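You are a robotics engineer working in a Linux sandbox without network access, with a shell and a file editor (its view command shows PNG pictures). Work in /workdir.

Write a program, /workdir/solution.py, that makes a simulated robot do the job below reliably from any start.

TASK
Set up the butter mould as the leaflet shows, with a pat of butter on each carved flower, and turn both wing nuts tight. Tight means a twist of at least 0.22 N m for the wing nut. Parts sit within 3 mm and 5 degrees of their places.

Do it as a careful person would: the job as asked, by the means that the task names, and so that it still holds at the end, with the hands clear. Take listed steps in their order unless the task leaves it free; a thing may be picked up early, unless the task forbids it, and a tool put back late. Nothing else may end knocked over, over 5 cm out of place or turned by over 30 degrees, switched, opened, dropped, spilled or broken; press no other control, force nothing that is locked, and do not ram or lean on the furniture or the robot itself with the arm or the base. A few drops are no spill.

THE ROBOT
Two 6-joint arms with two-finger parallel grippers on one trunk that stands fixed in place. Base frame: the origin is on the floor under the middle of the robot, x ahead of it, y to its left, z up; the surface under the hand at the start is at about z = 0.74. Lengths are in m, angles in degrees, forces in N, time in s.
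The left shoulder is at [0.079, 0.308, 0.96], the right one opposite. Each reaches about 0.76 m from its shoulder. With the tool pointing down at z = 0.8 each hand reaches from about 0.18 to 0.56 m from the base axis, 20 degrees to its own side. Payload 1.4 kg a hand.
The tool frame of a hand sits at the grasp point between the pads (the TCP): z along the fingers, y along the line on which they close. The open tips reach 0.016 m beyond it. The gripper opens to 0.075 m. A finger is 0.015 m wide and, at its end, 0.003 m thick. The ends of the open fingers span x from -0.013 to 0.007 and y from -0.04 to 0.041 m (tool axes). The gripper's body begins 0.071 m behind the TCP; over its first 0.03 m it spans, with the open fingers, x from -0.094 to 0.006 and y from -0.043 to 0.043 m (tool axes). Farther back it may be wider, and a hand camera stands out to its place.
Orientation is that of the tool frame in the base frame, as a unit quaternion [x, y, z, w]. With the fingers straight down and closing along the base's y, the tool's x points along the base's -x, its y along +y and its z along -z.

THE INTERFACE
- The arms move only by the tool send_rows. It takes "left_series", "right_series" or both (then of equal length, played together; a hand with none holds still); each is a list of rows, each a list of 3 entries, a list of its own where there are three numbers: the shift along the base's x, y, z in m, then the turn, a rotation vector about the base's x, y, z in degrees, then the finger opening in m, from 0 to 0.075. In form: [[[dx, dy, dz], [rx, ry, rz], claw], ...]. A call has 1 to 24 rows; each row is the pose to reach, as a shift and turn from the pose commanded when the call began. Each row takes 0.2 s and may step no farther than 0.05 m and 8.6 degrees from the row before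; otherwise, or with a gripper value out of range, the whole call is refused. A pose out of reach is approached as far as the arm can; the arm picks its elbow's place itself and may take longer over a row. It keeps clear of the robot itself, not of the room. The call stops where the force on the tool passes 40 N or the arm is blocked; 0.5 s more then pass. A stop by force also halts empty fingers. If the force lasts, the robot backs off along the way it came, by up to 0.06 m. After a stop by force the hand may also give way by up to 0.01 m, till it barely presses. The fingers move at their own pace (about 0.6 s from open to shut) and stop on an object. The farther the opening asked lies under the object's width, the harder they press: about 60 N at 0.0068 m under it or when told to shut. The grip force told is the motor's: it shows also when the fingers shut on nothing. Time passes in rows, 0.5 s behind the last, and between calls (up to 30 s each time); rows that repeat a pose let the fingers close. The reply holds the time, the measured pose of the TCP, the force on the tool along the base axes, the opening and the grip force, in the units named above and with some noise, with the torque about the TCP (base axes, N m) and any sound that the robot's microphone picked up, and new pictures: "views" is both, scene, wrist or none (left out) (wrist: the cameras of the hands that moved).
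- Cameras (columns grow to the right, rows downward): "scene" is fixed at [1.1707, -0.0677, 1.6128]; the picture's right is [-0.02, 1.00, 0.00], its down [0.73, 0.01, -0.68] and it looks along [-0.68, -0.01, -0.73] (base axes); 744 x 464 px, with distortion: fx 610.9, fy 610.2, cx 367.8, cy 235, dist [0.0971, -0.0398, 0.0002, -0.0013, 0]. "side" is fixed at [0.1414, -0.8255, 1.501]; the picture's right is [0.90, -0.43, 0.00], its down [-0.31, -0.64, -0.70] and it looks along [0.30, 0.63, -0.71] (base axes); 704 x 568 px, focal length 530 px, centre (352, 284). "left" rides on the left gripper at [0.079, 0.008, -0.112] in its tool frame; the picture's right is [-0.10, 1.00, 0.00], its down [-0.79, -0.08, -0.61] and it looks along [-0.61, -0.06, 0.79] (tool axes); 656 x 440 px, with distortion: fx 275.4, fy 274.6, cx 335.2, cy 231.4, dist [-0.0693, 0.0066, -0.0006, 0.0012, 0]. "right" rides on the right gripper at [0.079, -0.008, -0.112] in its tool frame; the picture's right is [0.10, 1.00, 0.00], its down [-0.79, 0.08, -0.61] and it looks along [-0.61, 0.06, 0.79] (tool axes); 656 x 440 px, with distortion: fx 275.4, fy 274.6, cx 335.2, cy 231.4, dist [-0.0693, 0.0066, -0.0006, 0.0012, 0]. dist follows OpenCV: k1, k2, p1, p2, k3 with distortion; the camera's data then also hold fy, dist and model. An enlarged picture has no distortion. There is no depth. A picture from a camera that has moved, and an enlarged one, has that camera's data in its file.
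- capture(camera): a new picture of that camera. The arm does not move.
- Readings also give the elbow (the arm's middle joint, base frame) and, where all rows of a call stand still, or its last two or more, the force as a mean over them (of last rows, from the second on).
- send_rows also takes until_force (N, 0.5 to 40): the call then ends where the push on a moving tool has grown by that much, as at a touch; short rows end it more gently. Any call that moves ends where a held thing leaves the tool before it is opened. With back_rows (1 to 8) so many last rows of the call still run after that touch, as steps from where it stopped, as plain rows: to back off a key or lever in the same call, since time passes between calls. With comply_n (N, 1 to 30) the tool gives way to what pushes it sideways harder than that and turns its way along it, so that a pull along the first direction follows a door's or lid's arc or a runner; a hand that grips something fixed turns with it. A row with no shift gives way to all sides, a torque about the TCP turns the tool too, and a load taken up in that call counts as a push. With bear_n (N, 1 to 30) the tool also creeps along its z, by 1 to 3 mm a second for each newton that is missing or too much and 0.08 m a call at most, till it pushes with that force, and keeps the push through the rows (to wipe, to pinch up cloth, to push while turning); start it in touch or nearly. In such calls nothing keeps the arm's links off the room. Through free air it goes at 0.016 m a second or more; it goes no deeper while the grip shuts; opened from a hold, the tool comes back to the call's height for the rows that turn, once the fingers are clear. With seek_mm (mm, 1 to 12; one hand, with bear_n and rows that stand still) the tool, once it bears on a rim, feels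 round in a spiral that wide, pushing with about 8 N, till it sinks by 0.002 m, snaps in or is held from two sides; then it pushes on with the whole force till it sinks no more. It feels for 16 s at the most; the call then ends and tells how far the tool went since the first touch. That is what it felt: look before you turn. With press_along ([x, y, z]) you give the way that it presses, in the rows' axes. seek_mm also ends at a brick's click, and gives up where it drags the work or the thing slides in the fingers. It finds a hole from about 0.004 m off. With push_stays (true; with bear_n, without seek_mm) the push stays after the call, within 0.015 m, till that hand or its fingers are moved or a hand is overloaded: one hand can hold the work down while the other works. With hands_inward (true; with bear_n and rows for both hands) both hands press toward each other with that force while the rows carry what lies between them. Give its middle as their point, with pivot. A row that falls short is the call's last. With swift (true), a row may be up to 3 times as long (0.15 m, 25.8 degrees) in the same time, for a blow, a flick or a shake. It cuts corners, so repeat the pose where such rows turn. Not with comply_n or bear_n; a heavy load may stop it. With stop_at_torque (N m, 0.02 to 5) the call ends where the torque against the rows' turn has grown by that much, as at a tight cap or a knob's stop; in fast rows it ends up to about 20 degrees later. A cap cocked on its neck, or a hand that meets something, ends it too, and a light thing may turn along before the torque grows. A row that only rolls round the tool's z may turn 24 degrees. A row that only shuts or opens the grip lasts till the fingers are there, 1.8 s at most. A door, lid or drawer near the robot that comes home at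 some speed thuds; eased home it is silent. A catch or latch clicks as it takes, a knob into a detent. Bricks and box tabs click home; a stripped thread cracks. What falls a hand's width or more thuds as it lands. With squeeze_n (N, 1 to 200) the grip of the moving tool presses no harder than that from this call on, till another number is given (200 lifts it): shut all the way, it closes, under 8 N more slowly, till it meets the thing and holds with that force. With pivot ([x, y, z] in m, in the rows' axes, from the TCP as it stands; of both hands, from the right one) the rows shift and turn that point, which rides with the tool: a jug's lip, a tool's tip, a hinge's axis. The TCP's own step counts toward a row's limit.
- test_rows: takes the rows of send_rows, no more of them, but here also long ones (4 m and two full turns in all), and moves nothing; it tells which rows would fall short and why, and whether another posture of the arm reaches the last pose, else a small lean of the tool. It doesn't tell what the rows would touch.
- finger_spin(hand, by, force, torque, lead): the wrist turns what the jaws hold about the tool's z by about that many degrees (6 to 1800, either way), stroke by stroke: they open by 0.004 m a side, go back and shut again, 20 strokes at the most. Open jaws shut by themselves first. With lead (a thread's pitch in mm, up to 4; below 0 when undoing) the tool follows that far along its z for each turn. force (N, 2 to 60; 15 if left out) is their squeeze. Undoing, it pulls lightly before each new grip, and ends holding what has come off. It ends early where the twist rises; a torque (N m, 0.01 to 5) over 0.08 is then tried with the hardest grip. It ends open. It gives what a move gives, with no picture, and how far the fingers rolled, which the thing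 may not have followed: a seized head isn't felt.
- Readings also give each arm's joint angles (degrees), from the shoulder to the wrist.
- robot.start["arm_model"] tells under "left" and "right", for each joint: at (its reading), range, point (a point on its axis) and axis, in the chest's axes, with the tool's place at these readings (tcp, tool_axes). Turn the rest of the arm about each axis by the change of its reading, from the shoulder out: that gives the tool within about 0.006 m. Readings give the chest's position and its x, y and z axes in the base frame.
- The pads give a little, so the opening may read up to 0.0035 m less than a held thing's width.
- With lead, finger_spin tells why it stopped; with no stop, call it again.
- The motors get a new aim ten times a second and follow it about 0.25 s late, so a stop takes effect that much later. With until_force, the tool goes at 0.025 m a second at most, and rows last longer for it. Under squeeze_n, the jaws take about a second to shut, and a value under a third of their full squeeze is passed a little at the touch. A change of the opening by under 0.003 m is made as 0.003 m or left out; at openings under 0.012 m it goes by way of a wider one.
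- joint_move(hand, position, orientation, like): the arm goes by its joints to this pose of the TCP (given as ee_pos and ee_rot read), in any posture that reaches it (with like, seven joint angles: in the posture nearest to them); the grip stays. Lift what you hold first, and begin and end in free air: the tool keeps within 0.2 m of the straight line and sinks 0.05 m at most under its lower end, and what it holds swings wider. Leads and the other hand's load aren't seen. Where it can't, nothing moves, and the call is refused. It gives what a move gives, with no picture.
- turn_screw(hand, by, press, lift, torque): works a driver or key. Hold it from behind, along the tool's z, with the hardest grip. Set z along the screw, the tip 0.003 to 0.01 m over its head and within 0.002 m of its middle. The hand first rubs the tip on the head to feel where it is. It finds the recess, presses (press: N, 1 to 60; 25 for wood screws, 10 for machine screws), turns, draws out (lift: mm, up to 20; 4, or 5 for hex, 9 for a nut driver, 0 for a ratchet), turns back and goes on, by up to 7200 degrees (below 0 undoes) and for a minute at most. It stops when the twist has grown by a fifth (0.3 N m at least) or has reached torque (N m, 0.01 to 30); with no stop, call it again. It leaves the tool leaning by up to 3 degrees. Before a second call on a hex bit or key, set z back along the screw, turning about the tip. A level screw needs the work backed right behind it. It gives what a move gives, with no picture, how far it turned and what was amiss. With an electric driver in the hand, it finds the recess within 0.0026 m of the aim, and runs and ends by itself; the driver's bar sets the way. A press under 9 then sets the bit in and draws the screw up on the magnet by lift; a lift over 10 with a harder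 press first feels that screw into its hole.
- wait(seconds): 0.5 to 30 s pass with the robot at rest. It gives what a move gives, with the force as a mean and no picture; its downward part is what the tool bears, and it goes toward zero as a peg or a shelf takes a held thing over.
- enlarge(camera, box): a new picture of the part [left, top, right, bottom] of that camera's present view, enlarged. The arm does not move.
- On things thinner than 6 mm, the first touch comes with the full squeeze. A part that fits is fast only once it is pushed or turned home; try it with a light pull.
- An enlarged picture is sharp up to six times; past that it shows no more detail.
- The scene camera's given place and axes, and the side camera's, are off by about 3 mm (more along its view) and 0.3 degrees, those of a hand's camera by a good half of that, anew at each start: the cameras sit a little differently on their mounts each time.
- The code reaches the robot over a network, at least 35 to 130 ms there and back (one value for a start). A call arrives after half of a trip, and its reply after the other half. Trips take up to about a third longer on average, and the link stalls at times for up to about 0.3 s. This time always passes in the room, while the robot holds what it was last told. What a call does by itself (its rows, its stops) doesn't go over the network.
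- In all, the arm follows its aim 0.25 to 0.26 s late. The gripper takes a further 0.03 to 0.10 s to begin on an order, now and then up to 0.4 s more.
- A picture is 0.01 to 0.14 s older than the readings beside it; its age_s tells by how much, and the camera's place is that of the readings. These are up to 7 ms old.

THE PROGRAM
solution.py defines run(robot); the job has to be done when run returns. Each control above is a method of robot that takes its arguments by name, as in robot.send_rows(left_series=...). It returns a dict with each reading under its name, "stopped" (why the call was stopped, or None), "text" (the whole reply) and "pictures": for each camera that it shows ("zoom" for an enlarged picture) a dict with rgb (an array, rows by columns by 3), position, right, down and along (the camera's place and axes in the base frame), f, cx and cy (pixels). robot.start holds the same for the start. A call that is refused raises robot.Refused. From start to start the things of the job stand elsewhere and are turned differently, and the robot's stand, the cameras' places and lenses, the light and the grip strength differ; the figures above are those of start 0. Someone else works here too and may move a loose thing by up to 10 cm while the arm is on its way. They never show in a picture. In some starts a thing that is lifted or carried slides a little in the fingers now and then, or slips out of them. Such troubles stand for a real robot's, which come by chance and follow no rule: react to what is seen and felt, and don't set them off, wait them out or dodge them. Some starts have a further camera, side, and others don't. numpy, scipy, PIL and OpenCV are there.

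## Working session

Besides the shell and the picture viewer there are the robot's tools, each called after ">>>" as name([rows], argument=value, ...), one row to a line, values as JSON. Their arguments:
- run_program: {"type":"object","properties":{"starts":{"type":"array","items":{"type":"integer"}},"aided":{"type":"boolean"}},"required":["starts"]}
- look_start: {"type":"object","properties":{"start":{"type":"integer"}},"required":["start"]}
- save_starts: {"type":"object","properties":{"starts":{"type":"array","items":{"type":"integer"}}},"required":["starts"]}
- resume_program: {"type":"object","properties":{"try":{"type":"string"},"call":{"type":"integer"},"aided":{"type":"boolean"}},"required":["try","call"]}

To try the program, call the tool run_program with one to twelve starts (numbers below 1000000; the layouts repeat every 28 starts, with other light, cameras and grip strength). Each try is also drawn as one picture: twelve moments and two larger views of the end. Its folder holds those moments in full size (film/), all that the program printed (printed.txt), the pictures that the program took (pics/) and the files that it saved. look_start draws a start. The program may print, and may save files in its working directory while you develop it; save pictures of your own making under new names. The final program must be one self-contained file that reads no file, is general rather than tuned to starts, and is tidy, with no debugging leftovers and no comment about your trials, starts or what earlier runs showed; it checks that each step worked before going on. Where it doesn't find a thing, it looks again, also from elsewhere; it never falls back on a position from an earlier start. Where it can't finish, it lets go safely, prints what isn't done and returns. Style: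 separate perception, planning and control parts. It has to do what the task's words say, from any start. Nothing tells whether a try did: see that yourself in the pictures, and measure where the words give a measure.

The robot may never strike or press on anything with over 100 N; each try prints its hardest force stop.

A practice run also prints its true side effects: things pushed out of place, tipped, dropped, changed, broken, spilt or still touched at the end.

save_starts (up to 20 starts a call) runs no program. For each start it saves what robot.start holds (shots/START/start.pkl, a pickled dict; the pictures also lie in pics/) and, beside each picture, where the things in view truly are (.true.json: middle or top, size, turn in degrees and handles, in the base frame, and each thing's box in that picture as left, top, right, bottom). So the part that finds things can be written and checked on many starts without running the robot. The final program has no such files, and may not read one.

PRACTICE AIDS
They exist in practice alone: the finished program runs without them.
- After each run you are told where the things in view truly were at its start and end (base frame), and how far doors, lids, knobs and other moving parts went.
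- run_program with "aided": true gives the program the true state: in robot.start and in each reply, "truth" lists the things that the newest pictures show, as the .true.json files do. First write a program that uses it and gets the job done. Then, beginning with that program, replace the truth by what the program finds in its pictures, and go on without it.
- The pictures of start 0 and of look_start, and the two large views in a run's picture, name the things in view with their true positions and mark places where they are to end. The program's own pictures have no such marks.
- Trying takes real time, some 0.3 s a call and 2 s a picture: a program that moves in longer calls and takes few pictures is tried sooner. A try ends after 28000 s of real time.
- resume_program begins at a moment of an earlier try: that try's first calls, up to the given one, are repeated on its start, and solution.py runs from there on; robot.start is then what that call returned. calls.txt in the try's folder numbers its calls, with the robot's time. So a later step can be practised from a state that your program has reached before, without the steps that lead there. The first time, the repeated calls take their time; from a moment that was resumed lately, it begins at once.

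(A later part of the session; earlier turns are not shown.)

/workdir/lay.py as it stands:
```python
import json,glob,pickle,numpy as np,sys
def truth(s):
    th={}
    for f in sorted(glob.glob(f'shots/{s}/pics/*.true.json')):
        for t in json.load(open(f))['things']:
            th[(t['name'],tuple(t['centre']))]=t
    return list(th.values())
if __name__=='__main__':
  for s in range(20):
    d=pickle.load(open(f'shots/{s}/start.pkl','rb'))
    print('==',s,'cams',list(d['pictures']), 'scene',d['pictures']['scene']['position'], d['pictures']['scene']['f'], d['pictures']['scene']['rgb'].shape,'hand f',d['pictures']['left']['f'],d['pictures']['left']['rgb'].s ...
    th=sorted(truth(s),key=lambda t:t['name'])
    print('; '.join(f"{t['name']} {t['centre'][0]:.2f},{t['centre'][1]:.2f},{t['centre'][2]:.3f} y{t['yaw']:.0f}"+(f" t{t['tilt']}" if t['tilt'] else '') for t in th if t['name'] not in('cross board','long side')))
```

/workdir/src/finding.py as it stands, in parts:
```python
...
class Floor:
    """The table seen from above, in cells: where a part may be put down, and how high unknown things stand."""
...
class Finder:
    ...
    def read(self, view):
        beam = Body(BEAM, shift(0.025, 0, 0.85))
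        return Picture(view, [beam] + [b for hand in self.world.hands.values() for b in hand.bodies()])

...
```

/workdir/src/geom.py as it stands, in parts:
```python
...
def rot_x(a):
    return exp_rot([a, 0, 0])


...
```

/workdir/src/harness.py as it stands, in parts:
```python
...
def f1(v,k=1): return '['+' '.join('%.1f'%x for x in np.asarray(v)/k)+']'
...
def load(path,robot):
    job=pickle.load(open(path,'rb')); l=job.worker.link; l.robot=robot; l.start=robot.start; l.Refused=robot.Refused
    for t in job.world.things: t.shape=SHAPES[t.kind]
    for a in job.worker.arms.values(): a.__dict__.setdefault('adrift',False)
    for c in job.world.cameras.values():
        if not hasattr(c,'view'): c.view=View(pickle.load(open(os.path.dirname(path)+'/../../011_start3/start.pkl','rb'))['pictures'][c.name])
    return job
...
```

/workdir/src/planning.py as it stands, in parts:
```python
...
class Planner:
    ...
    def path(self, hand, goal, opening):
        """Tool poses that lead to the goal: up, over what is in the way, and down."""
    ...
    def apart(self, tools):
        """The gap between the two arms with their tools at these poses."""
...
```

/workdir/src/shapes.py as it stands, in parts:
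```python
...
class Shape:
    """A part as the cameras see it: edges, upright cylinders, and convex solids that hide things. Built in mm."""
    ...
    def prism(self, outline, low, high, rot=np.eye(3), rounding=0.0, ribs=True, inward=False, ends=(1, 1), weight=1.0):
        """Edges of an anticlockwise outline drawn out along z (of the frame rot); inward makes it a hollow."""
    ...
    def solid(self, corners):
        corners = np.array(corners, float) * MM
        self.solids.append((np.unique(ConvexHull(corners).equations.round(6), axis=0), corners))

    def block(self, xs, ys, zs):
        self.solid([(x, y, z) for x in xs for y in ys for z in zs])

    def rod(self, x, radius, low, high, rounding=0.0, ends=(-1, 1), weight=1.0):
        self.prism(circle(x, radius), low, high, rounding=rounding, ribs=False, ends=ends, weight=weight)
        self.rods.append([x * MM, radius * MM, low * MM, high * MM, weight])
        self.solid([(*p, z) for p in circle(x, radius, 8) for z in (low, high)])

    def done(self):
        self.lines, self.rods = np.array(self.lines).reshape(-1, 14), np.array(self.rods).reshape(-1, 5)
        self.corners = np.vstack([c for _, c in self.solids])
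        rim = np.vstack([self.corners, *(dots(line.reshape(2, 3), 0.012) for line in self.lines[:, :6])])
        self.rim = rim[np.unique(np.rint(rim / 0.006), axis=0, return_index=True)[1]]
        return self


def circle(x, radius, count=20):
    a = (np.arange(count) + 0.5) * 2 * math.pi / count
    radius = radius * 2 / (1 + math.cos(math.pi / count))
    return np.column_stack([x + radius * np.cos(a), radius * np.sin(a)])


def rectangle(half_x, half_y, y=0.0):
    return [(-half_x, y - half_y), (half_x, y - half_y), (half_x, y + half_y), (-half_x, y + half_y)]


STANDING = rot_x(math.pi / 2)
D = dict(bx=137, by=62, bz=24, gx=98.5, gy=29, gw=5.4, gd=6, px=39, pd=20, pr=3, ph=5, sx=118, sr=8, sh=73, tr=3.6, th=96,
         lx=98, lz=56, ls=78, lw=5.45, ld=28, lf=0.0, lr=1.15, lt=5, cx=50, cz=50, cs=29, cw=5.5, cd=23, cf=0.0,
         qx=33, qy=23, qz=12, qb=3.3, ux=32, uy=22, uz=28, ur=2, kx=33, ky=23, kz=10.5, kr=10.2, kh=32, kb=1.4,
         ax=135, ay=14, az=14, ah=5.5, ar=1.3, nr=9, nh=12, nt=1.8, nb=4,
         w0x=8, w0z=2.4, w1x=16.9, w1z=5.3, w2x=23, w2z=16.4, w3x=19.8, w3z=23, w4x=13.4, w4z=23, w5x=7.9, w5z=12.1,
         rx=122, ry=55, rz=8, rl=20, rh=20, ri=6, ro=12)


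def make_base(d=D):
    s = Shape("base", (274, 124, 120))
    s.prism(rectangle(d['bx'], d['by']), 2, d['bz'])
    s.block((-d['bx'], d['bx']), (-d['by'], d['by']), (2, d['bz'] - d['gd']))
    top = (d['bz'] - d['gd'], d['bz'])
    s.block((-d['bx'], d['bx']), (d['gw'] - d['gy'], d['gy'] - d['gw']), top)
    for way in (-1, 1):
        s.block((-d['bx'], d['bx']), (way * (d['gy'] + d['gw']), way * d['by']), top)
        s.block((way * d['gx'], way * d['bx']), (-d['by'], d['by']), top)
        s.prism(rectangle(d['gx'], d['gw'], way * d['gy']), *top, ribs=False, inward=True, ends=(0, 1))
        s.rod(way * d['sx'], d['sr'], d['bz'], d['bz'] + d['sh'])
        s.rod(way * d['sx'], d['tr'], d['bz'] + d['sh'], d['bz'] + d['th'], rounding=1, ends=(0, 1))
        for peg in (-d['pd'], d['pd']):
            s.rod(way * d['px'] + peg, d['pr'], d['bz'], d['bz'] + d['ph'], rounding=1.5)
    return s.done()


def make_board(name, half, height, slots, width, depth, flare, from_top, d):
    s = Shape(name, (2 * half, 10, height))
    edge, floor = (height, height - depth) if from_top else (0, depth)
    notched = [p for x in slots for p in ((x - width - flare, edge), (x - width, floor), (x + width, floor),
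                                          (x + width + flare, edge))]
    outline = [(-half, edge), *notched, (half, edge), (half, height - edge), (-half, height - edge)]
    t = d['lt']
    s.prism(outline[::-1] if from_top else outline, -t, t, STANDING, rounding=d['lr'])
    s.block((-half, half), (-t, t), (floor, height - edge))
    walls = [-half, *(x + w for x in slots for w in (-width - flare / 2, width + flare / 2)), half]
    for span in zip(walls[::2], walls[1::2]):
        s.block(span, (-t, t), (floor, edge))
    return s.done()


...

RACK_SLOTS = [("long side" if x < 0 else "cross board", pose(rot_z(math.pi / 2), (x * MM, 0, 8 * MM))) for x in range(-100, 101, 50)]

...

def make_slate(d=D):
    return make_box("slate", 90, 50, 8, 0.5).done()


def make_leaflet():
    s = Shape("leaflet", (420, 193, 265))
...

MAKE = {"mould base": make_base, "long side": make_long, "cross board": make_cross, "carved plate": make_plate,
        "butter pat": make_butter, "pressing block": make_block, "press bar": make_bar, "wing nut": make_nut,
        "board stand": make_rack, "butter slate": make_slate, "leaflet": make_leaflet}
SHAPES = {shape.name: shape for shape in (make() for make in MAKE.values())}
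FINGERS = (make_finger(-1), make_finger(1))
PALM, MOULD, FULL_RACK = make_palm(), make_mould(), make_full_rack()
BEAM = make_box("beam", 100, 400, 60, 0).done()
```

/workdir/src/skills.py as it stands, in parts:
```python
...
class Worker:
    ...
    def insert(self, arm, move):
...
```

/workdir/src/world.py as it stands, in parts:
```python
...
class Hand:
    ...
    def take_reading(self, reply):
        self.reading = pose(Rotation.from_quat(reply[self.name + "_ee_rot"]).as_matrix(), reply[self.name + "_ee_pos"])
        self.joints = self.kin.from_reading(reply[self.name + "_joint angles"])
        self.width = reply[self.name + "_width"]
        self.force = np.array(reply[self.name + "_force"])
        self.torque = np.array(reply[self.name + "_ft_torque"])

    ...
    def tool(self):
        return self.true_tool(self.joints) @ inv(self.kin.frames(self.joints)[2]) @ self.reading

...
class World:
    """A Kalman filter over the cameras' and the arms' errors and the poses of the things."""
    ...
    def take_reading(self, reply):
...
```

```bash
cd /workdir; cat src/skills.py
```

```text
from control import *


class Lost(Trouble):
    def __init__(self, thing):
        super().__init__("a %s is not where it was" % thing.kind)
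        self.thing = thing


class Seat:
    """A part's place in the base's frame. It is let go `drop` above it and may first touch at the `entries` above it."""

    def __init__(self, kind, x, y, z, turn=0, entries=(), drop=0):
        self.kind, self.pose = kind, pose(rot_z(turn * DEG), np.array([x, y, z]) * MM)
        self.entries, self.drop = np.array(entries) * MM, drop * MM
        self.thing, self.hand, self.done = None, None, False

    def poses(self):
        return [self.pose @ pose(rot_z(a * DEG)) for a in range(0, 360, 30 if self.kind == "wing nut" else 180)]


def leaflet_steps():
    return [[Seat("carved plate", x, 0, 24, entries=[5]) for x in (-39, 39)],
            [Seat("long side", 0, y, 18, entries=[18, 6]) for y in (-29, 29)],
            [Seat("cross board", x, 0, 24, 90, entries=[50, 22]) for x in (0, -78, 78)],
            [Seat("butter pat", x, 0, 36, entries=[38], drop=23) for x in (-39, 39)],
            [Seat("pressing block", x, 0, 64, entries=[10]) for x in (-39, 39)],
            [Seat("press bar", 0, 0, 97, entries=[23])],
            [Seat("wing nut", x, 0, 118, entries=[2]) for x in (-118, 118)]]


NUT_DOWN, TIGHT = 0.111, 0.48
BOSS_GRASP = pinch(0, 0, 3.5 * MM, 0, 0)


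def squeeze_for(move):
    if move.thing.kind == "wing nut":
        return 10 if lies(move.thing.pose) else 25
    return 4 if move.thing.kind == "butter pat" else 200


def resting_doubt(thing, place, shift_mm, turn_deg):
    """The covariance of a thing that rests on the table; a lying nut may also roll onto a wing."""
    cov = spread((shift_mm, shift_mm, 0.2), (0.2, 0.2, turn_deg))
    return cov + spread(0, (0, 0, 12), place[:3, :3]) if thing.kind == "wing nut" and lies(place) else cov


class Worker:
    """The handling skills."""

    def __init__(self, link, world, planner):
        self.link, self.world, self.planner = link, world, planner
        self.arms = {hand: Arm(link, world, name) for name, hand in world.hands.items()}
        self.base = world.of_kind("base")[0]

    def note(self, *words):
        pass

    def travel(self, arm, goal, opening=None, look=True):
        up, middle, over = self.planner.path(arm.hand, goal, arm.opening if opening is None else opening)
        rise = arm.straight(up, 0.025) if norm(pose_gap(arm.hand.tool, up)[0]) > 2 * MM else []
        arm.go(rise + [middle, over] + arm.straight(goal, 0.02, over), opening, look=look)

    def park(self, arm):
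        side = np.sign(arm.kin.foot[1])
        home = pose(tool_rot(side * 0.5, 0), (0.25, side * 0.46, 0.98))
        if norm(pose_gap(arm.hand.tool, home)[0]) > 0.05:
            self.travel(arm, home, look=False)

    def call_on(self, hand):
        """The arm of this hand, with the other one out of its way."""
        for other, arm in self.arms.items():
            if other is not hand:
                self.park(arm)
        return self.arms[hand]

    def watch(self, arm, *things):
        """Looks from the hand, and once more with less trust in the model if one of these things does not fit."""
        state = self.world.state()
        arm.look()
        self.note("look", arm, things)
        doubtful = [t for t in things if not t.fits()]
        if doubtful:
            self.world.restore(state)
            arm.rest()
            self.world.slacken(arm.hand, 9)
            for t in doubtful:
                if t.holder:
                    self.world.loosen(t, spread((5, 0.5, 5), (2, 12, 2)))
                else:
                    self.world.loosen(t, spread(3, 4) if t.base else resting_doubt(t, t.pose, 8, 8))
            state = self.world.state()
            arm.look()
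            self.note("look", arm, things)
            for t in things:
                if not t.fits(0.4 if t.holder or t.base or t is self.base else 0.62):
                    self.world.restore(state)
                    raise Lost(t)

    def glance(self, points, *things):
        """Fits the model to an enlarged picture of these points from the scene camera."""
        camera = self.world.cameras["scene"]
        box = camera.box_round(points)
        if box:
            view = View(self.link.enlarge(camera="scene", box=box)["pictures"]["zoom"])
            self.world.observe(view, camera)
            self.note("glance", view, things)

    def steer(self, arm, target, tolerance, tries=3):
        """Corrects by the readings till the tool is at the pose."""
        for _ in range(tries):
            if norm(pose_gap(arm.hand.tool, target)[0]) < tolerance:
                break
            arm.go([target], pace=0.3)

    def pick(self, arm, move):
        thing, hand = move.thing, arm.hand

        def tool(height):
            return raised(stance(thing) @ move.tool, height)

        over = apply(thing.pose, thing.shape.corners)[:, 2].max() - apply(tool(0), CLOUD.hull)[:, 2].min()
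        self.travel(arm, tool(over + 0.04), min(move.width + 18 * MM, OPEN))
        self.watch(arm, thing)
        arm.go(arm.straight(tool(over + 0.005)), look=True)
        self.watch(arm, thing)
        touching = bool(lies(thing.pose))
        arm.go(arm.straight(tool(-1.5 * MM * touching), 0.006), free=not touching, look=True)
        self.watch(arm, thing)
        self.steer(arm, tool(0), (4 if touching else 1.5) * MM)
        self.note("grasp", arm, tool(0))
        arm.grip(0, squeeze_n=squeeze_for(move))
        self.note("width", hand.width / MM, move.width / MM)
        if not -4.5 * MM < hand.width - move.width < 2.5 * MM:
            thing.failed_grasps.append((hand, move.tool))
            raise Trouble("the grip on the %s failed" % thing.kind)
        planned, grip = inv(move.tool), inv(hand.tool) @ thing.pose
        d, turn = pose_gap(planned, grip)
        grip, cov = moved(planned, d * [1, 0, 1], turn * [0, 1, 0]), spread((0.8, 0.2, 0.8), (0.4, 1.5, 0.25))
        if thing.kind == "butter pat":
            across = np.abs(move.tool[:2, 1])
            thing.shape = make_butter(squeezed=1 - across * (1 - (hand.width + 0.2 * MM) / move.width))
        elif thing.kind == "pressing block" or (thing.kind == "wing nut" and not touching):
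            grip = moved(grip, turn=planned[:3, 2] * (turn @ planned[:3, 2]))
            cov = cov + spread(0, (0, 0, 3), planned[:3, :3])
        elif thing.kind == "wing nut":
            grip = inv(hand.tool) @ thing.pose
            grip = moved(grip, -apply(grip, UP * WING_TIP) * [0, 1, 0])
            about_tips = carried(np.eye(3), -grip[:3, 2] * WING_TIP)
            cov = about_tips @ spread((1, 0.3, 1), (4, 7, 4)) @ about_tips.T
        self.world.take(thing, hand, grip, cov)
        arm.go(arm.straight(raised(hand.tool, 0.03), 0.01), look=True)
        self.watch(arm, thing)

    def let_go(self, arm, move, slack):
        """Opens the fingers a little and takes the hand straight up."""
        self.world.put(move.thing, move.thing.pose, spread(1.5, 2), arm.hand)
        arm.grip(min(move.width + slack, OPEN), 2)

    def put_down(self, arm, move):
        thing = move.thing

        def tool(height):
            planned = move.place @ (move.tool if thing.kind == "wing nut" else inv(thing.grip))
            lowest = apply(planned @ thing.grip, thing.shape.corners)[:, 2].min()
            return raised(planned, TABLE + height - lowest)

        self.travel(arm, tool(0.02))
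        self.watch(arm, thing)
        arm.go(arm.straight(tool(-1.5 * MM), 0.005), free=False)
        self.note("tilt", math.degrees(math.acos(thing.pose[2, 2])))
        self.let_go(arm, move, 0.016)
        rest = at_rest(thing.pose)
        self.world.put(thing, rest, resting_doubt(thing, rest, 2.5, 5), arm.hand)
        arm.go(arm.straight(raised(arm.hand.tool, 0.05)), look=True)
        self.watch(arm, thing)

    def carry(self, move):
        arm = self.call_on(move.hand)
        self.note("move", move)
        self.pick(arm, move)
        if not move.goal:
            self.put_down(arm, move)
        elif move.thing.kind == "wing nut":
            self.start_nut(arm, move)
        else:
            self.insert(arm, move)

    def withdraw(self, arm):
        """Opens an empty hand a little and lifts it, if it is down among the things."""
        if arm.hand.tool[2, 3] < TABLE + 0.17:
            arm.go([arm.hand.tool], min(arm.hand.width + 0.012, OPEN), free=False)
            arm.go(arm.straight(raised(arm.hand.tool, 0.05), 0.01))

    def set_aside(self, arm):
        """Lifts what the hand holds clear and puts it on the table."""
        arm.go(arm.straight(raised(arm.hand.tool, 0.03), 0.006))
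        self.put_down(arm, self.planner.aside(arm.hand))

    def drag(self, thing, hand, tools, way):
        """Puts the shut fingertips on a part and draws it over the table."""
        arm, planned = self.call_on(hand), thing.centre
        self.note("drag", thing.kind, hand.name, thing.centre / MM, way / MM)

        def tool(i, height):
            return moved(tools[i], (thing.centre - planned) * [1, 1, 0] + UP * height)

        self.travel(arm, tool(0, 0.035))
        self.watch(arm, thing)
        arm.go(arm.straight(tool(0, 0.01)), 0, squeeze_n=15, look=True)
        self.watch(arm, thing)
        path = [tool(0, 0.01)]
        for i in range(3):
            path += arm.straight(tool(i, -0.008), 0.008, path[-1])
        arm.go(path, free=False, look=True)
        there = moved(thing.pose, (hand.tool - tool(2, 0))[:3, 3] * [1, 1, 0] + way)
        self.world.put(thing, there, resting_doubt(thing, there, 8, 15))
        arm.go(arm.straight(raised(hand.tool, 0.04)), 0.06, look=True)
        self.watch(arm, thing)

    def misfit(self, thing, place):
        """How far the part's lower corners are from over their places, and how high the highest is above its place."""
        corners = np.array([(x, y, 0) for x in (-0.5, 0.5) for y in (-0.5, 0.5)]) * thing.shape.size
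        gaps = apply(inv(place) @ thing.pose, corners) - corners
        return np.abs(gaps[:, :2]).max(), gaps[:, 2].max()

    def inspect(self, arm, thing):
        """Looks at a part and the mould from the hand, and from across the table."""
        self.watch(arm, thing, self.base)
        self.glance(apply(thing.pose, thing.shape.corners), thing, self.base)

    def hover(self, arm, thing, local, height, tolerance):
        """Brings the held part over its seat, and corrects it by eye."""
        for _ in range(3):
            arm.go(arm.straight(self.base.pose @ raised(local, height) @ inv(thing.grip), 0.008), look=True)
            self.watch(arm, thing, self.base)
            if self.misfit(thing, self.base.pose @ local)[0] < tolerance:
                break
        self.note("align", thing, self.base.pose @ local)

    def peck(self, arm, thing, local, entry, depth):
        """Lowers the part past an entry. Where it lands on the rim, the picture shows how to aim the next try."""
        offset, limit, rng = np.zeros(3), np.array([4 * MM, 4 * MM, 2 * DEG]), np.random.default_rng(0)

        def tool(height):
            return self.base.pose @ local @ pose(rot_z(offset[2]), (*offset[:2], height)) @ inv(thing.grip)

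        for attempt in range(12):
            above = tool(entry + 4 * MM)
            arm.go([above] * 3 + arm.straight(tool(depth), 0.0025, above), pace=0.3, free=False, look=True)
            self.world.jolt(thing)
            self.watch(arm, thing, self.base)
            if attempt % 3 == 1 or thing.kind == "butter pat":
                self.glance(apply(thing.pose, thing.shape.corners), thing, self.base)
            self.note("down", thing, self.base.pose @ local, entry, depth, arm.hand.force, offset)
            if self.misfit(thing, self.base.pose @ local)[1] < entry - 2.5 * MM:
                return offset
            at = inv(self.base.pose @ local) @ thing.pose
            scatter = rng.normal(size=3) * [0.6 * MM, 0.6 * MM, 0.5 * MM / thing.shape.size[0]] * (attempt > 2)
            offset = np.clip(offset - 0.7 * np.array([*at[:2, 3], yaw_of(at)]) + scatter, -limit, limit)
        raise Trouble("the %s does not go in" % thing.kind)

    def sweep_in(self, arm, thing, local):
        """Drags a long side's lower corner across the groove till it drops in, then lowers the other end."""
        out, end = np.sign(local[1, 3] * local[1, 1]), np.sign(apply(inv(thing.grip), PAD)[0])
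        corner = np.array([end * 98, out * 5, 0]) * MM

        def play(step, *keys):
            """Each key: the corner's shift toward its end, outward and up (mm), and how far the other end is raised."""
            path = [arm.hand.tool]
            for x, y, z, pitch in keys:
                at = pose(rot_y(end * pitch * DEG), corner + np.array([end * x, out * y, z]) * MM) @ shift(*-corner)
                path += arm.straight(self.base.pose @ local @ at @ inv(thing.grip), step * MM, path[-1])
            arm.go(path[1:], free=z > 20, look=True)
            self.world.jolt(thing)
            self.watch(arm, thing, self.base)
            self.note("down", thing, self.base.pose @ local, 0, z * MM, arm.hand.force, np.zeros(3))
            return apply(inv(self.base.pose @ local) @ thing.pose, corner)[2]

        for attempt in range(4):
            play(8, (-6, 3.5 + attempt, 23, 2))
            low = play(1.5, (-6, 3.5 + attempt, 9, 2), (-6, 1, 0, 2), (-6, -7, 0, 2), (-6, 5, 0, 2), (-6, 0, 0, 2))
            for reach in (8, 9, 10):
                if 2.5 * MM < low < 12 * MM:
                    low = play(2, (-6, -reach, 0, 2), (-6, reach, 0, 2), (-6, -reach, 0, 2), (-6, 0, 0, 2))
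            for _ in range(2 * (low < 3.5 * MM)):
                play(3, (-4, 0, 1, 2), (7, 0, 1, 2), (7, 0, 0, 0), (6, 0, -2, -1), (0, 0, -3, 0))
                if self.misfit(thing, self.base.pose @ local)[1] < 3 * MM:
                    return
        raise Trouble("the long side does not go in")

    def insert(self, arm, move):
        thing, (seat, local) = move.thing, move.goal
        self.travel(arm, self.base.pose @ raised(local, seat.entries[0] + 0.022) @ inv(thing.grip))
        self.watch(arm, thing, self.base)
        self.hover(arm, thing, local, seat.entries[0] + 0.009, 4 * MM)
        self.glance(apply(thing.pose, thing.shape.corners), thing, self.base)
        if thing.kind == "long side":
            self.sweep_in(arm, thing, local)
        else:
            self.hover(arm, thing, local, seat.entries[0] + 0.004, 1.5 * MM)
            for entry in seat.entries:
                offset = self.peck(arm, thing, local, entry, max(entry - 7 * MM, -3 * MM))
            end = pose(rot_z(offset[2] / 2), (*offset[:2] / 2, seat.drop or -3 * MM))
            arm.go(arm.straight(self.base.pose @ local @ end @ inv(thing.grip), 0.005), free=False, look=True)
            self.world.jolt(thing)
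            self.watch(arm, thing, self.base)
            self.note("down", thing, self.base.pose @ local, 0, 0, arm.hand.force, offset)
        self.let_go(arm, move, 0.02 if seat.drop else 0.007)
        self.world.put(thing, self.base.pose @ local, spread((1, 1, 2), 1.5), self.base)
        arm.go(arm.straight(raised(arm.hand.tool, 0.05), 0.01), look=True)
        self.watch(arm, thing, self.base)
        self.note("placed", thing, self.base.pose @ local)
        thing.base, seat.thing, seat.done = self.base, thing, True

    def on_stud(self, seat, yaw, height):
        return pose(rot_z(yaw), apply(self.base.pose, [*seat.pose[:2, 3], height]))

    def stroke_ends(self, hand, seat, grasp):
        """The nut's turn with the wrist wound back, and at the end of a stroke, which leaves room for tightening."""
        ends = []
        for roll in (-102 * DEG, 78 * DEG):
            yaw = math.atan2(*(self.on_stud(seat, 0, 0)[:3, 3] - hand.kin.foot)[1::-1]) - roll
            yaw -= math.atan2(-grasp[0, 1], grasp[1, 1])
            for _ in range(4):
                yaw += wrap(hand.joints_for(self.on_stud(seat, yaw, NUT_DOWN) @ grasp)[5] - roll)
            ends.append(yaw)
        return ends

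    def turn(self, arm, seat, grasp, start, end, height, **options):
        yaws = np.linspace(start, end, int(abs(end - start) / (7.9 * DEG)) + 2)[1:]
        return arm.go([self.on_stud(seat, yaw, height) @ grasp for yaw in yaws], **options)

    def start_nut(self, arm, move):
        """Sets the nut on its stud and gives it a first turn, till a light pull no longer lifts it."""
        thing, seat, hand = move.thing, move.goal[0], arm.hand
        rest = seat.pose[2, 3]
        for attempt in range(4):
            first, last = self.stroke_ends(hand, seat, inv(thing.grip))
            local = inv(self.base.pose) @ self.on_stud(seat, first, rest)
            self.travel(arm, self.base.pose @ raised(local, 0.022) @ inv(thing.grip))
            self.watch(arm, thing, self.base)
            self.hover(arm, thing, local, 0.009, 2 * MM)
            self.glance(apply(thing.pose, thing.shape.corners), thing, self.base)
            self.hover(arm, thing, local, 0.005, 0.8 * MM)
            arm.go(arm.straight(self.base.pose @ raised(local, -0.004) @ inv(thing.grip), 0.002), free=False)
            self.turn(arm, seat, inv(thing.grip), first, last, rest - 0.004, free=False, stop_at_torque=0.15)
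            low = hand.tool
            arm.go(arm.straight(raised(low, 0.009), 0.003), free=False)
            self.note("pull", (hand.tool[2, 3] - low[2, 3]) / MM, hand.force)
            if hand.tool[2, 3] - low[2, 3] < 0.004:
                arm.go([low], free=False)
                there = self.on_stud(seat, yaw_of(thing.pose), rest)
                self.world.put(thing, there, spread((0.3, 0.3, 1), (0.5, 0.5, 8)), self.base)
                thing.base, seat.thing, seat.hand = self.base, thing, hand
                arm.grip(0.06, 2)
                return
        raise Trouble("the wing nut does not take the thread")

    def screw_down(self, seat):
        """Turns a nut down its stud, half a turn at a time, and then tight."""
        thing, hand, arm = seat.thing, seat.hand, self.call_on(seat.hand)
        first, last = self.stroke_ends(hand, seat, BOSS_GRASP)

        def height():
            return float(np.clip((inv(self.base.pose) @ thing.pose)[2, 3], NUT_DOWN, seat.pose[2, 3]))

        def wound_back():
            return first - (first - yaw_of(thing.pose)) % math.pi

        def turned():
            return (first + last) / 2 + wrap(yaw_of(hand.tool @ inv(BOSS_GRASP)) - (first + last) / 2)

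        if norm(apply(hand.tool, PAD) - thing.centre) > 0.008:
            self.travel(arm, self.on_stud(seat, wound_back(), height() + 0.03) @ BOSS_GRASP, 0.06)
            self.watch(arm, thing, self.base)
            arm.go(arm.straight(self.on_stud(seat, wound_back(), height()) @ BOSS_GRASP, 0.008))
        for stroke in range(22):
            for _ in range(3):
                self.turn(arm, seat, BOSS_GRASP, turned(), wound_back(), height(), look=True)
                self.watch(arm, thing, self.base)
                if abs(wrap(wound_back() - turned(), math.pi)) < 12 * DEG:
                    break
            arm.grip(0, squeeze_n=30)
            start, stopped = turned(), False
            if abs(hand.width - 17 * MM) < 4 * MM:
                stopped = self.turn(arm, seat, BOSS_GRASP, start, last, height() - 1.5 * MM, free=False, stop_at_torque=0.13)
            self.note("stroke", thing, seat, height() / MM, hand.width / MM, stopped, hand.torque[2])
            seat.done = stopped and height() < NUT_DOWN + 2.5 * MM and self.tighten(arm, seat, turned())
            arm.grip(0.06)
            there = moved(self.on_stud(seat, yaw_of(thing.pose), height()), turn=UP * (turned() - start))
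            self.world.put(thing, there, spread((0.3, 0.3, 0.8), (0.3, 0.3, 12)), self.base)
            if seat.done:
                arm.go(arm.straight(raised(hand.tool, 0.04), 0.01), look=True)
                self.watch(arm, thing, self.base)
                return
        raise Trouble("the wing nut does not come tight")

    def tighten(self, arm, seat, yaw):
        """Turns on in small steps till the wrist shows the twist, with a margin for its friction."""
        arm.grip(0, 2, squeeze_n=200)
        for step in range(1, 12):
            arm.go([self.on_stud(seat, yaw - step * 3 * DEG, NUT_DOWN) @ BOSS_GRASP] * 2, free=False)
            self.note("twist", arm.hand.torque[2])
            if arm.hand.torque[2] > TIGHT or arm.hand.joints[5] > 110 * DEG:
                break
        tight = arm.hand.torque[2] > TIGHT
        arm.go([arm.hand.tool], free=False)
        return tight

    def move_base(self, site):
        base = self.base
        for attempt in range(2):
            tools, site, lift = self.planner.carry_base(base, site)
            for hand, (start, _) in tools.items():
                self.travel(self.arms[hand], raised(start, 0.075), 0.045)
                self.watch(self.arms[hand], base)
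            tools, site, lift = self.planner.carry_base(base, site)
            if all(norm(pose_gap(hand.tool, ends[0])[1]) < 0.3 for hand, ends in tools.items()):
                break
        arms = {self.arms[hand]: ends for hand, ends in tools.items()}
        for arm, (start, _) in arms.items():
            arm.go(arm.straight(raised(start, 0.06)) + arm.straight(start, start=raised(start, 0.06)))
            self.steer(arm, start, 1.5 * MM)
            arm.grip(0, squeeze_n=30)
            self.note("width", arm.hand.width / MM, 16)
        first = base.pose
        studs = {arm: apply(inv(first), apply(ends[0], PAD)) for arm, ends in arms.items()}
        count = int(max(norm(pose_gap(*ends)[0]) for ends in arms.values()) / 0.012) + 2

        def tool(arm, part, height):
            m = between(*arms[arm], part)
            return moved(m, apply(between(first, site, part), studs[arm]) - apply(m, PAD) + UP * height)

        rises = np.linspace(0, lift, int(lift / 0.01) + 2)[1:]
        way = [(0, h) for h in rises] + [(p, lift) for p in np.linspace(0, 1, count)[1:]] + [(1, lift - h) for h in rises]
        go_together({arm: [tool(arm, *at) for at in way] for arm in arms})
        a, b = sorted(arms, key=lambda arm: studs[arm][0])
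        pads = [apply(arm.hand.tool, PAD) for arm in (a, b)]
        where = pose(rot_z(math.atan2(*(pads[1] - pads[0])[1::-1])), (*np.mean(pads, 0)[:2], TABLE))
        self.note("base", where, site, lift)
        self.world.put(base, where, spread((3, 3, 0.2), (0.1, 0.1, 1.5)))
        for arm in arms:
            arm.grip(0.045, 2)
        for arm in arms:
            arm.go(arm.straight(raised(arm.hand.tool, 0.08)), look=True)
            self.watch(arm, base)
```

```bash
cd /workdir; cp -r src v/src_backup1; cat t_plan.py; cat t_det.py; cat solution.py; grep -n "MAKE\|D\[" *.py src/*.py | grep -v "^src/shapes" | head
```

```text
import sys; sys.path.insert(0,'src')
from harness import *
from lay import truth
class Fake:
    def __init__(s,w,P): s.world,s.planner,s.base=w,P,w.of_kind('base')[0]
    def drag(s,t,hand,tools,way): print('D%s%s%d/r%d:%.0f(%.1f)'%(t.kind[:2],hand.name[0].upper(),math.acos(-tools[0][2,2])/DEG,hand.kin.solve(tools[0])[0][5]/DEG,norm(way)/MM,reach_cost(hand,tools[0])),end=' '); t.pose=moved(t.pose,way)
    def carry(s,m):
        t=m.thing
        if not m.goal: print('~%s%s%s%.1f'%(t.kind[:2],m.hand.name[0],'_' if lies(m.place) else '',m.pick_cost),end=' '); t.pose=at_rest(m.place); return
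        seat,local=m.goal; t.pose=s.base.pose@local; t.base=s.base; seat.thing=t; seat.done=True
        print('%s%s%d:%.1f'%(t.kind[:2],m.hand.name[0].upper(),lean_of(m.place@m.tool),m.cost),end=' ') if m.cost>.6 else print('.',end='')
    def move_base(s,site):
        cb=s.planner.carry_base(s.base,site); print('BASE',f1(site[:2,3],MM),round(yaw_of(site)/DEG),cb and round(float(cb[2]),3),end=' '); s.base.pose=cb[1] if cb else site
for s in map(int,sys.argv[1:]):
    st=pickle.load(open(f'shots/{s}/start.pkl','rb')); w=World(st); fl=add_truth(w,truth(s)); t0=time.time()
    job=Job(Fake(w,Planner(w,fl))); print(s,end=' ')
    try:
        for k in range(40):
            if not job.advance(): break
        else: print('LOOP',end=' ')
    except Trouble as e: print('FAIL',e,end=' ')
    print('%.0fs'%(time.time()-t0))
import sys; sys.path.insert(0,'/workdir/src')
import glob
from harness import *
def data(s): return pickle.load(open(glob.glob(f'/workdir/runs/03[78]_start{s}/survey.pkl')[0],'rb'))
def survey(s,side=False):
    start,log=data(s); w=World(start); F=Finder(w); t0=time.time(); notes=[]
    for k,r in log:
        if k=='send': w.take_reading(r)
        for c,p in r['pictures'].items():
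            if c=='side' and not side: continue
            n=len(w.things); F.take_in(View(p),w.hands.get(c) or w.cameras[c]); notes.append(c[0]+':'+','.join(t.kind.split()[-1][:4] for t in w.things[n:]))
    t1=time.time(); before=list(w.things); F.settle()
    notes.append('| dropped %s added %s missing %s'%([t.kind for t in before if t not in w.things],[t.kind for t in w.things if t not in before],[l.shape.name for l in F.missing()]))
    t2=time.time()
    if len(w.of_kind('butter pat'))==2: F.add_holders()
    fl=F.floor()
    print(s,' '.join(notes),'t %.0f %.0f %.0f'%(t1-t0,t2-t1,time.time()-t2))
    out=[]
    for t in start['truth']:
        if t['name'] in SH and t['name']!='leaflet':
            T=truth_pose(t); c=w.of_kind(SH[t['name']].name)
            e=min([(norm((x.pose[:3,3]-T[:3,3]))/MM,abs(wrap(yaw_of(x.pose)-yaw_of(T),2*math.pi if t['name']=='wing nut' else math.pi))/DEG) for x in c],default=(999,0))
            out.append((t['name'].split()[-1],*e))
    print('    worst',['%s %.0f/%.0f'%o for o in out if o[1]>4 or o[2]>3],'median %.1f'%np.median([o[1] for o in out]),[(f1(t.pose[:2,3],MM),round(yaw_of(t.pose)/DEG)) for t in w.of_kind('leaflet')],flush=True)
    im=np.zeros((*Floor.SIZE,3),np.uint8); im[fl.usable]=(90,60,30); h=np.clip((fl.heights-TABLE)/.2,0,1); m=h>0; im[m]=cv2.applyColorMap(np.uint8(h*255),cv2.COLORMAP_JET)[m]
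    for t in w.things:
        cv2.polylines(im,[cv2.convexHull(np.column_stack(Floor.cells(apply(t.pose,t.shape.corners))[::-1]).astype(np.int32))],True,(255,255,255))
    cv2.imwrite(f'/workdir/v/fl{s:02d}.png',im[80:])
    pickle.dump((w,fl),open(f'/workdir/v/w{s}.pkl','wb'))
    return w,F,fl
if __name__=='__main__':
    for s in map(int,sys.argv[1:]): survey(s)
import sys; sys.path.insert(0,'/workdir/src')
from job import *
import pickle
LOOKOUTS = [(0.25, 0.21, 0.98, -18, 0), (0.42, 0.14, 1.03, -15, 18), (0.42, 0.44, 1.03, 10, 18), (0.25, 0.46, 0.98, 29, 0)]
def run(robot):
    log=[]
    class L:
        def send_rows(s,**k):
            r=robot.send_rows(**k); log.append(('send',r)); return r
    w=World(robot.start)
    arms={n:Arm(L(),w,n) for n in w.hands}
    def look_pose(side,x,y,z,h,l): return pose(tool_rot(side*h*DEG,l*DEG),(x,side*y,z))
    for n,side in (('left',1),('right',-1)): arms[n].go([look_pose(side,*LOOKOUTS[-1])])
    for c in w.cameras: log.append(('cap',robot.capture(camera=c)))
    for n,side in (('left',1),('right',-1)):
        for p in LOOKOUTS: arms[n].go([look_pose(side,*p)],look=True)
    pickle.dump((robot.start,log),open('survey.pkl','wb'))
t_det3.py:14:            if m.sum()>200: D['mat'].append(f[m][::5])
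t_det3.py:17:                if m.sum()>3 and t.seen[0]>.7: D[t.kind].append(f[m])
t_fit.py:6:SH={k:f() for k,f in MAKE.items()}
src/harness.py:7:SH={k:SHAPES[f().name] for k,f in MAKE.items()}
```

```bash
cd /workdir; python - <<'EOF'
import re
s=open('src/shapes.py').read()
a=s.index("STANDING = rot_x"); b=s.index("RACK_SLOTS = ")
new='''STANDING = rot_x(math.pi / 2)


def make_box(name, x, y, z, rounding):
    s = Shape(name, (2 * x, 2 * y, z))
    s.prism(rectangle(x, y), 0, z, rounding=rounding)
    s.block((-x, x), (-y, y), (0, z))
    return s


def make_base():
    """A slab with two grooves, four pegs, and two threaded studs on collars."""
    s = Shape("base", (274, 124, 120))
    s.prism(rectangle(137, 62), 2, 24)
    s.block((-137, 137), (-62, 62), (2, 18))
    s.block((-137, 137), (-23.6, 23.6), (18, 24))
    for way in (-1, 1):
        s.block((-137, 137), (way * 34.4, way * 62), (18, 24))
        s.block((way * 98.5, way * 137), (-62, 62), (18, 24))
        s.prism(rectangle(98.5, 5.4, way * 29), 18, 24, ribs=False, inward=True, ends=(0, 1))
        s.rod(way * 118, 8, 24, 97)
        s.rod(way * 118, 3.6, 97, 120, rounding=1, ends=(0, 1))
        for peg in (-20, 20):
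            s.rod(way * 39 + peg, 3, 24, 29, rounding=1.5)
    return s.done()


def make_board(name, half, height, slots, half_slot, depth, from_top):
    s = Shape(name, (2 * half, 10, height))
    edge, floor = (height, height - depth) if from_top else (0, depth)
    notched = [(x + way * half_slot, z) for x in slots for way, z in ((-1, edge), (-1, floor), (1, floor), (1, edge))]
    outline = [(-half, edge), *notched, (half, edge), (half, height - edge), (-half, height - edge)]
    s.prism(outline[::-1] if from_top else outline, -5, 5, STANDING, rounding=1.15)
    s.block((-half, half), (-5, 5), (floor, height - edge))
    walls = [-half, *(x + way * half_slot for x in slots for way in (-1, 1)), half]
    for span in zip(walls[::2], walls[1::2]):
        s.block(span, (-5, 5), (floor, edge))
    return s.done()


def make_butter(squeezed=(1, 1)):
    return make_box("butter pat", 32 * squeezed[0], 22 * squeezed[1], 28, 2).done()


def make_block():
    s = make_box("pressing block", 33, 23, 10.5, 1.4)
    s.rod(0, 10.2, 10.5, 32, rounding=1.4)
    return s.done()


def make_bar():
    s = make_box("press bar", 135, 14, 14, 1.3)
    for way in (-1, 1):
        s.prism(circle(way * 118, 5.5), 0, 14, ribs=False, inward=True)
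    return s.done()


def make_nut():
    s = Shape("wing nut", (46, 18, 23))
    s.rod(0, 9, 0, 12, ends=(1, 1))
    s.prism(circle(0, 4), 0, 12, ribs=False, inward=True)
    wing = np.array([(8, 2.4), (16.9, 5.3), (23, 16.4), (19.8, 23), (13.4, 23), (7.9, 12.1)])
    for outline in (wing, (wing * [-1, 1])[::-1]):
        s.prism(outline, -1.8, 1.8, STANDING, rounding=0.4)
        s.solid([(x, y, z) for x, z in outline for y in (-1.8, 1.8)])
    return s.done()


def make_rack():
    s = make_box("board stand", 122, 55, 8, 1)
    for x in range(-100, 101, 50):
        for near, far in ((x - 12, x - 6), (x + 6, x + 12)):
            s.prism([(near, -20), (far, -20), (far, 20), (near, 20)], 8, 20, rounding=1, ends=(0, 1), weight=0.3)
            s.block((near, far), (-20, 20), (8, 20))
    return s.done()


'''
s=s[:a]+new+s[b:]
s=s.replace('''def make_slate(d=D):
    return make_box("slate", 90, 50, 8, 0.5).done()


''','')
a=s.index("MAKE = {"); b=s.index("FINGERS = (")
s=s[:a]+'''SHAPES = {shape.name: shape for shape in (
    make_base(), make_box("carved plate", 33, 23, 12, 0).done(), make_board("long side", 98, 56, (-78, 0, 78), 5.45, 28, True),
    make_board("cross board", 50, 50, (-29, 29), 5.5, 23, False), make_butter(), make_block(), make_bar(), make_nut(),
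    make_rack(), make_box("slate", 90, 50, 8, 0.5).done(), make_leaflet())}
'''+s[b:]
open('src/shapes.py','w').write(s)
h=open('src/harness.py').read()
h=h.replace("SH={k:SHAPES[f().name] for k,f in MAKE.items()}","SH={{'base':'mould base','slate':'butter slate'}.get(k,k):v for k,v in SHAPES.items()}")
open('src/harness.py','w').write(h)
EOF
cat > /tmp/cmp.py <<'EOF'
import sys,pickle; sys.path.insert(0,sys.argv[1])
from shapes import *
print({k:(v.lines.shape,round(float(np.abs(v.lines).sum()),6),round(float(np.abs(v.corners).sum()),6)) for k,v in sorted(SHAPES.items())})
EOF
python /tmp/cmp.py src | md5sum; python /tmp/cmp.py v/src_backup1 | md5sum; grep -n "base\|apart" runs/035_start2/printed.txt | head -12; cat lay.py | head -20
```

```text
2d144441ace6cf73718e2d625095e5df  -
2d144441ace6cf73718e2d625095e5df  -
25:[45 102s] base [331.4 16.6 740.0] 76.6 site [305.0 15.0 740.0] 90.0 0.0
133:[215 448s] look r butte 0.00/0 base 0.98/188 | bad: []
171:[269 566s] glance wing  0.00/0 base 1.00/210 | bad: []
177:[288 624s] look l wing  0.95/84 base 0.99/121 | bad: ['carve']
179:[294 643s] look l wing  0.97/79 base 0.96/125 | bad: ['carve']
182:[306 678s] look l wing  0.70/91 base 0.96/121 | bad: ['carve']
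188:[335 769s] look l wing  0.71/86 base 0.99/123 | bad: []
213:[393 915s] look r wing  0.72/74 base 0.97/158 | bad: []
215:[399 934s] look r wing  0.67/96 base 1.00/161 | bad: []
217:[405 954s] look r wing  0.73/89 base 0.98/157 | bad: []
237:[467 1124s] look r wing  0.89/54 base 1.00/160 | bad: ['press']
import json,glob,pickle,numpy as np,sys
def truth(s):
    th={}
    for f in sorted(glob.glob(f'shots/{s}/pics/*.true.json')):
        for t in json.load(open(f))['things']:
            th[(t['name'],tuple(t['centre']))]=t
    return list(th.values())
if __name__=='__main__':
  for s in range(20):
    d=pickle.load(open(f'shots/{s}/start.pkl','rb'))
    print('==',s,'cams',list(d['pictures']), 'scene',d['pictures']['scene']['position'], d['pictures']['scene']['f'], d['pictures']['scene']['rgb'].shape,'hand f',d['pictures']['left']['f'],d['pictures']['left']['rgb'].shape,'chest',d['chest position'], d['left_ee_pos'], d['right_ee_pos'])
    th=sorted(truth(s),key=lambda t:t['name'])
    print('; '.join(f"{t['name']} {t['centre'][0]:.2f},{t['centre'][1]:.2f},{t['centre'][2]:.3f} y{t['yaw']:.0f}"+(f" t{t['tilt']}" if t['tilt'] else '') for t in th if t['name'] not in('cross board','long side')))
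```

```bash
cd /workdir; sed -n 1,32p runs/035_start2/printed.txt | cut -c1-260; python - <<'EOF'
import sys; sys.path.insert(0,'src')
from harness import *
import glob
st=pickle.load(open('shots/2/start.pkl','rb')); w=World(st); P=Planner(w,Floor())
for f in sorted(glob.glob('runs/035_start2/rec/0[34]*.pkl')):
    k,kw,r=pickle.load(open(f,'rb'))
    if k=='send_rows':
        w.take_reading(r)
        print(f[-7:],len(kw.get('left_series',[])),len(kw.get('right_series',[])),'apart %.0f'%(P.apart({h:h.tool for h in w.hands.values()})/MM),[ (f1(h.tool[:3,3],MM),f1(h.joints,DEG)) for h in w.hands.values()] if 'left_series' in kw and 'right_series' in kw else '')
EOF
```

```text
[1 3s] === move press bar right cost 2.7 lean 10 w 28 [290.7 -144.1 740.0] -> [340.0 -360.0 740.0] False
[2 7s] look r press 1.00/195 | bad: ['carve']
[3 9s] look r press 1.00/171 | bad: ['carve']
[4 10s] grasp miss [0.2 0.8 0.5] [-0.0 0.3 -0.0]
[5 12s] width 27.0 28.0
[6 14s] look r press 1.00/91 | bad: ['carve']
[9 23s] tilt 0.46
CK 11 62s real
[12 29s] === move wing nut left cost 4.3 lean 44 w 46 [232.8 321.8 749.1] -> [560.0 300.0 743.9] False
[15 36s] grasp miss [-2.8 0.7 0.7] [0.2 0.6 -0.1]
[16 38s] width 45.2 46.0
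[19 46s] tilt 24.69
CK 21 117s real
[21 48s] === move wing nut left cost 6.0 lean -38 w 46 [482.7 295.7 748.9] -> [260.0 -200.0 741.9] False
[24 55s] grasp miss [0.4 -0.9 -0.8] [-0.1 -0.3 -0.1]
[25 58s] width 45.2 46.0
[29 68s] tilt 9.82
CK 31 156s real
  [35] > left hand out of reach, approached as far as the arm can: row 4 (row 4: the arm would meet the other arm; short by 0.004 m and 0.0 degrees)
  [36] > left hand out of reach, approached as far as the arm can: row 1 (row 1: the arm would meet the other arm; short by 0.01 m and 0.0 degrees)
  [37] > left hand out of reach, approached as far as the arm can: row 1 (row 1: the arm would meet the other arm; short by 0.011 m and 0.0 degrees)
  [38] > left hand out of reach, approached as far as the arm can: row 1 (row 1: the arm would meet the other arm; short by 0.011 m and 0.0 degrees)
[39 90s] width 15.4 16
[44 97s] width 15.7 16
[45 102s] base [331.4 16.6 740.0] 76.6 site [305.0 15.0 740.0] 90.0 0.0
CK 49 204s real
[50 112s] === move carved plate right cost 0.0 lean 10 w 46 [537.2 -293.8 740.0] -> [322.9 -18.3 764.0] True
[56 122s] grasp miss [-0.2 -1.4 0.5] [-0.3 0.3 -0.3]
[57 124s] width 45.2 46.0
[60 131s] align [1.9 1.5 11.7] [0.3 -0.4 0.1]
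[62 132s] align [1.3 -0.5 8.2] [0.2 -0.2 0.1]
[63 135s] down [-0.3 -0.4 -0.1] [0.2 0.2 0.2] entry 5 cmd -2 F [-0.8 1.1 1.8] off [0.0 0.0 0.0] T z24 t0
030.pkl 2 0 apart 219 
031.pkl 5 0 apart 202 
032.pkl 24 0 apart 518 
033.pkl 1 0 apart 518 
034.pkl 0 22 apart 60 
035.pkl 7 0 apart 56 
036.pkl 4 0 apart 56 
037.pkl 4 0 apart 56 
038.pkl 4 0 apart 56 
039.pkl 1 0 apart 56 
040.pkl 0 6 apart 85 
041.pkl 0 2 apart 85 
042.pkl 0 2 apart 87 
043.pkl 0 2 apart 85 
044.pkl 0 1 apart 84 
045.pkl 24 24 apart 102 [('[354.5 130.6 840.9]', '[-35.0 9.1 117.2 27.8 19.4 -37.0]'), ('[305.6 -87.2 825.4]', '[38.9 12.2 114.9 34.2 14.4 -44.5]')]
046.pkl 2 0 apart 101 
047.pkl 0 2 apart 104 
048.pkl 7 0 apart 100 
049.pkl 0 7 apart 106 
```

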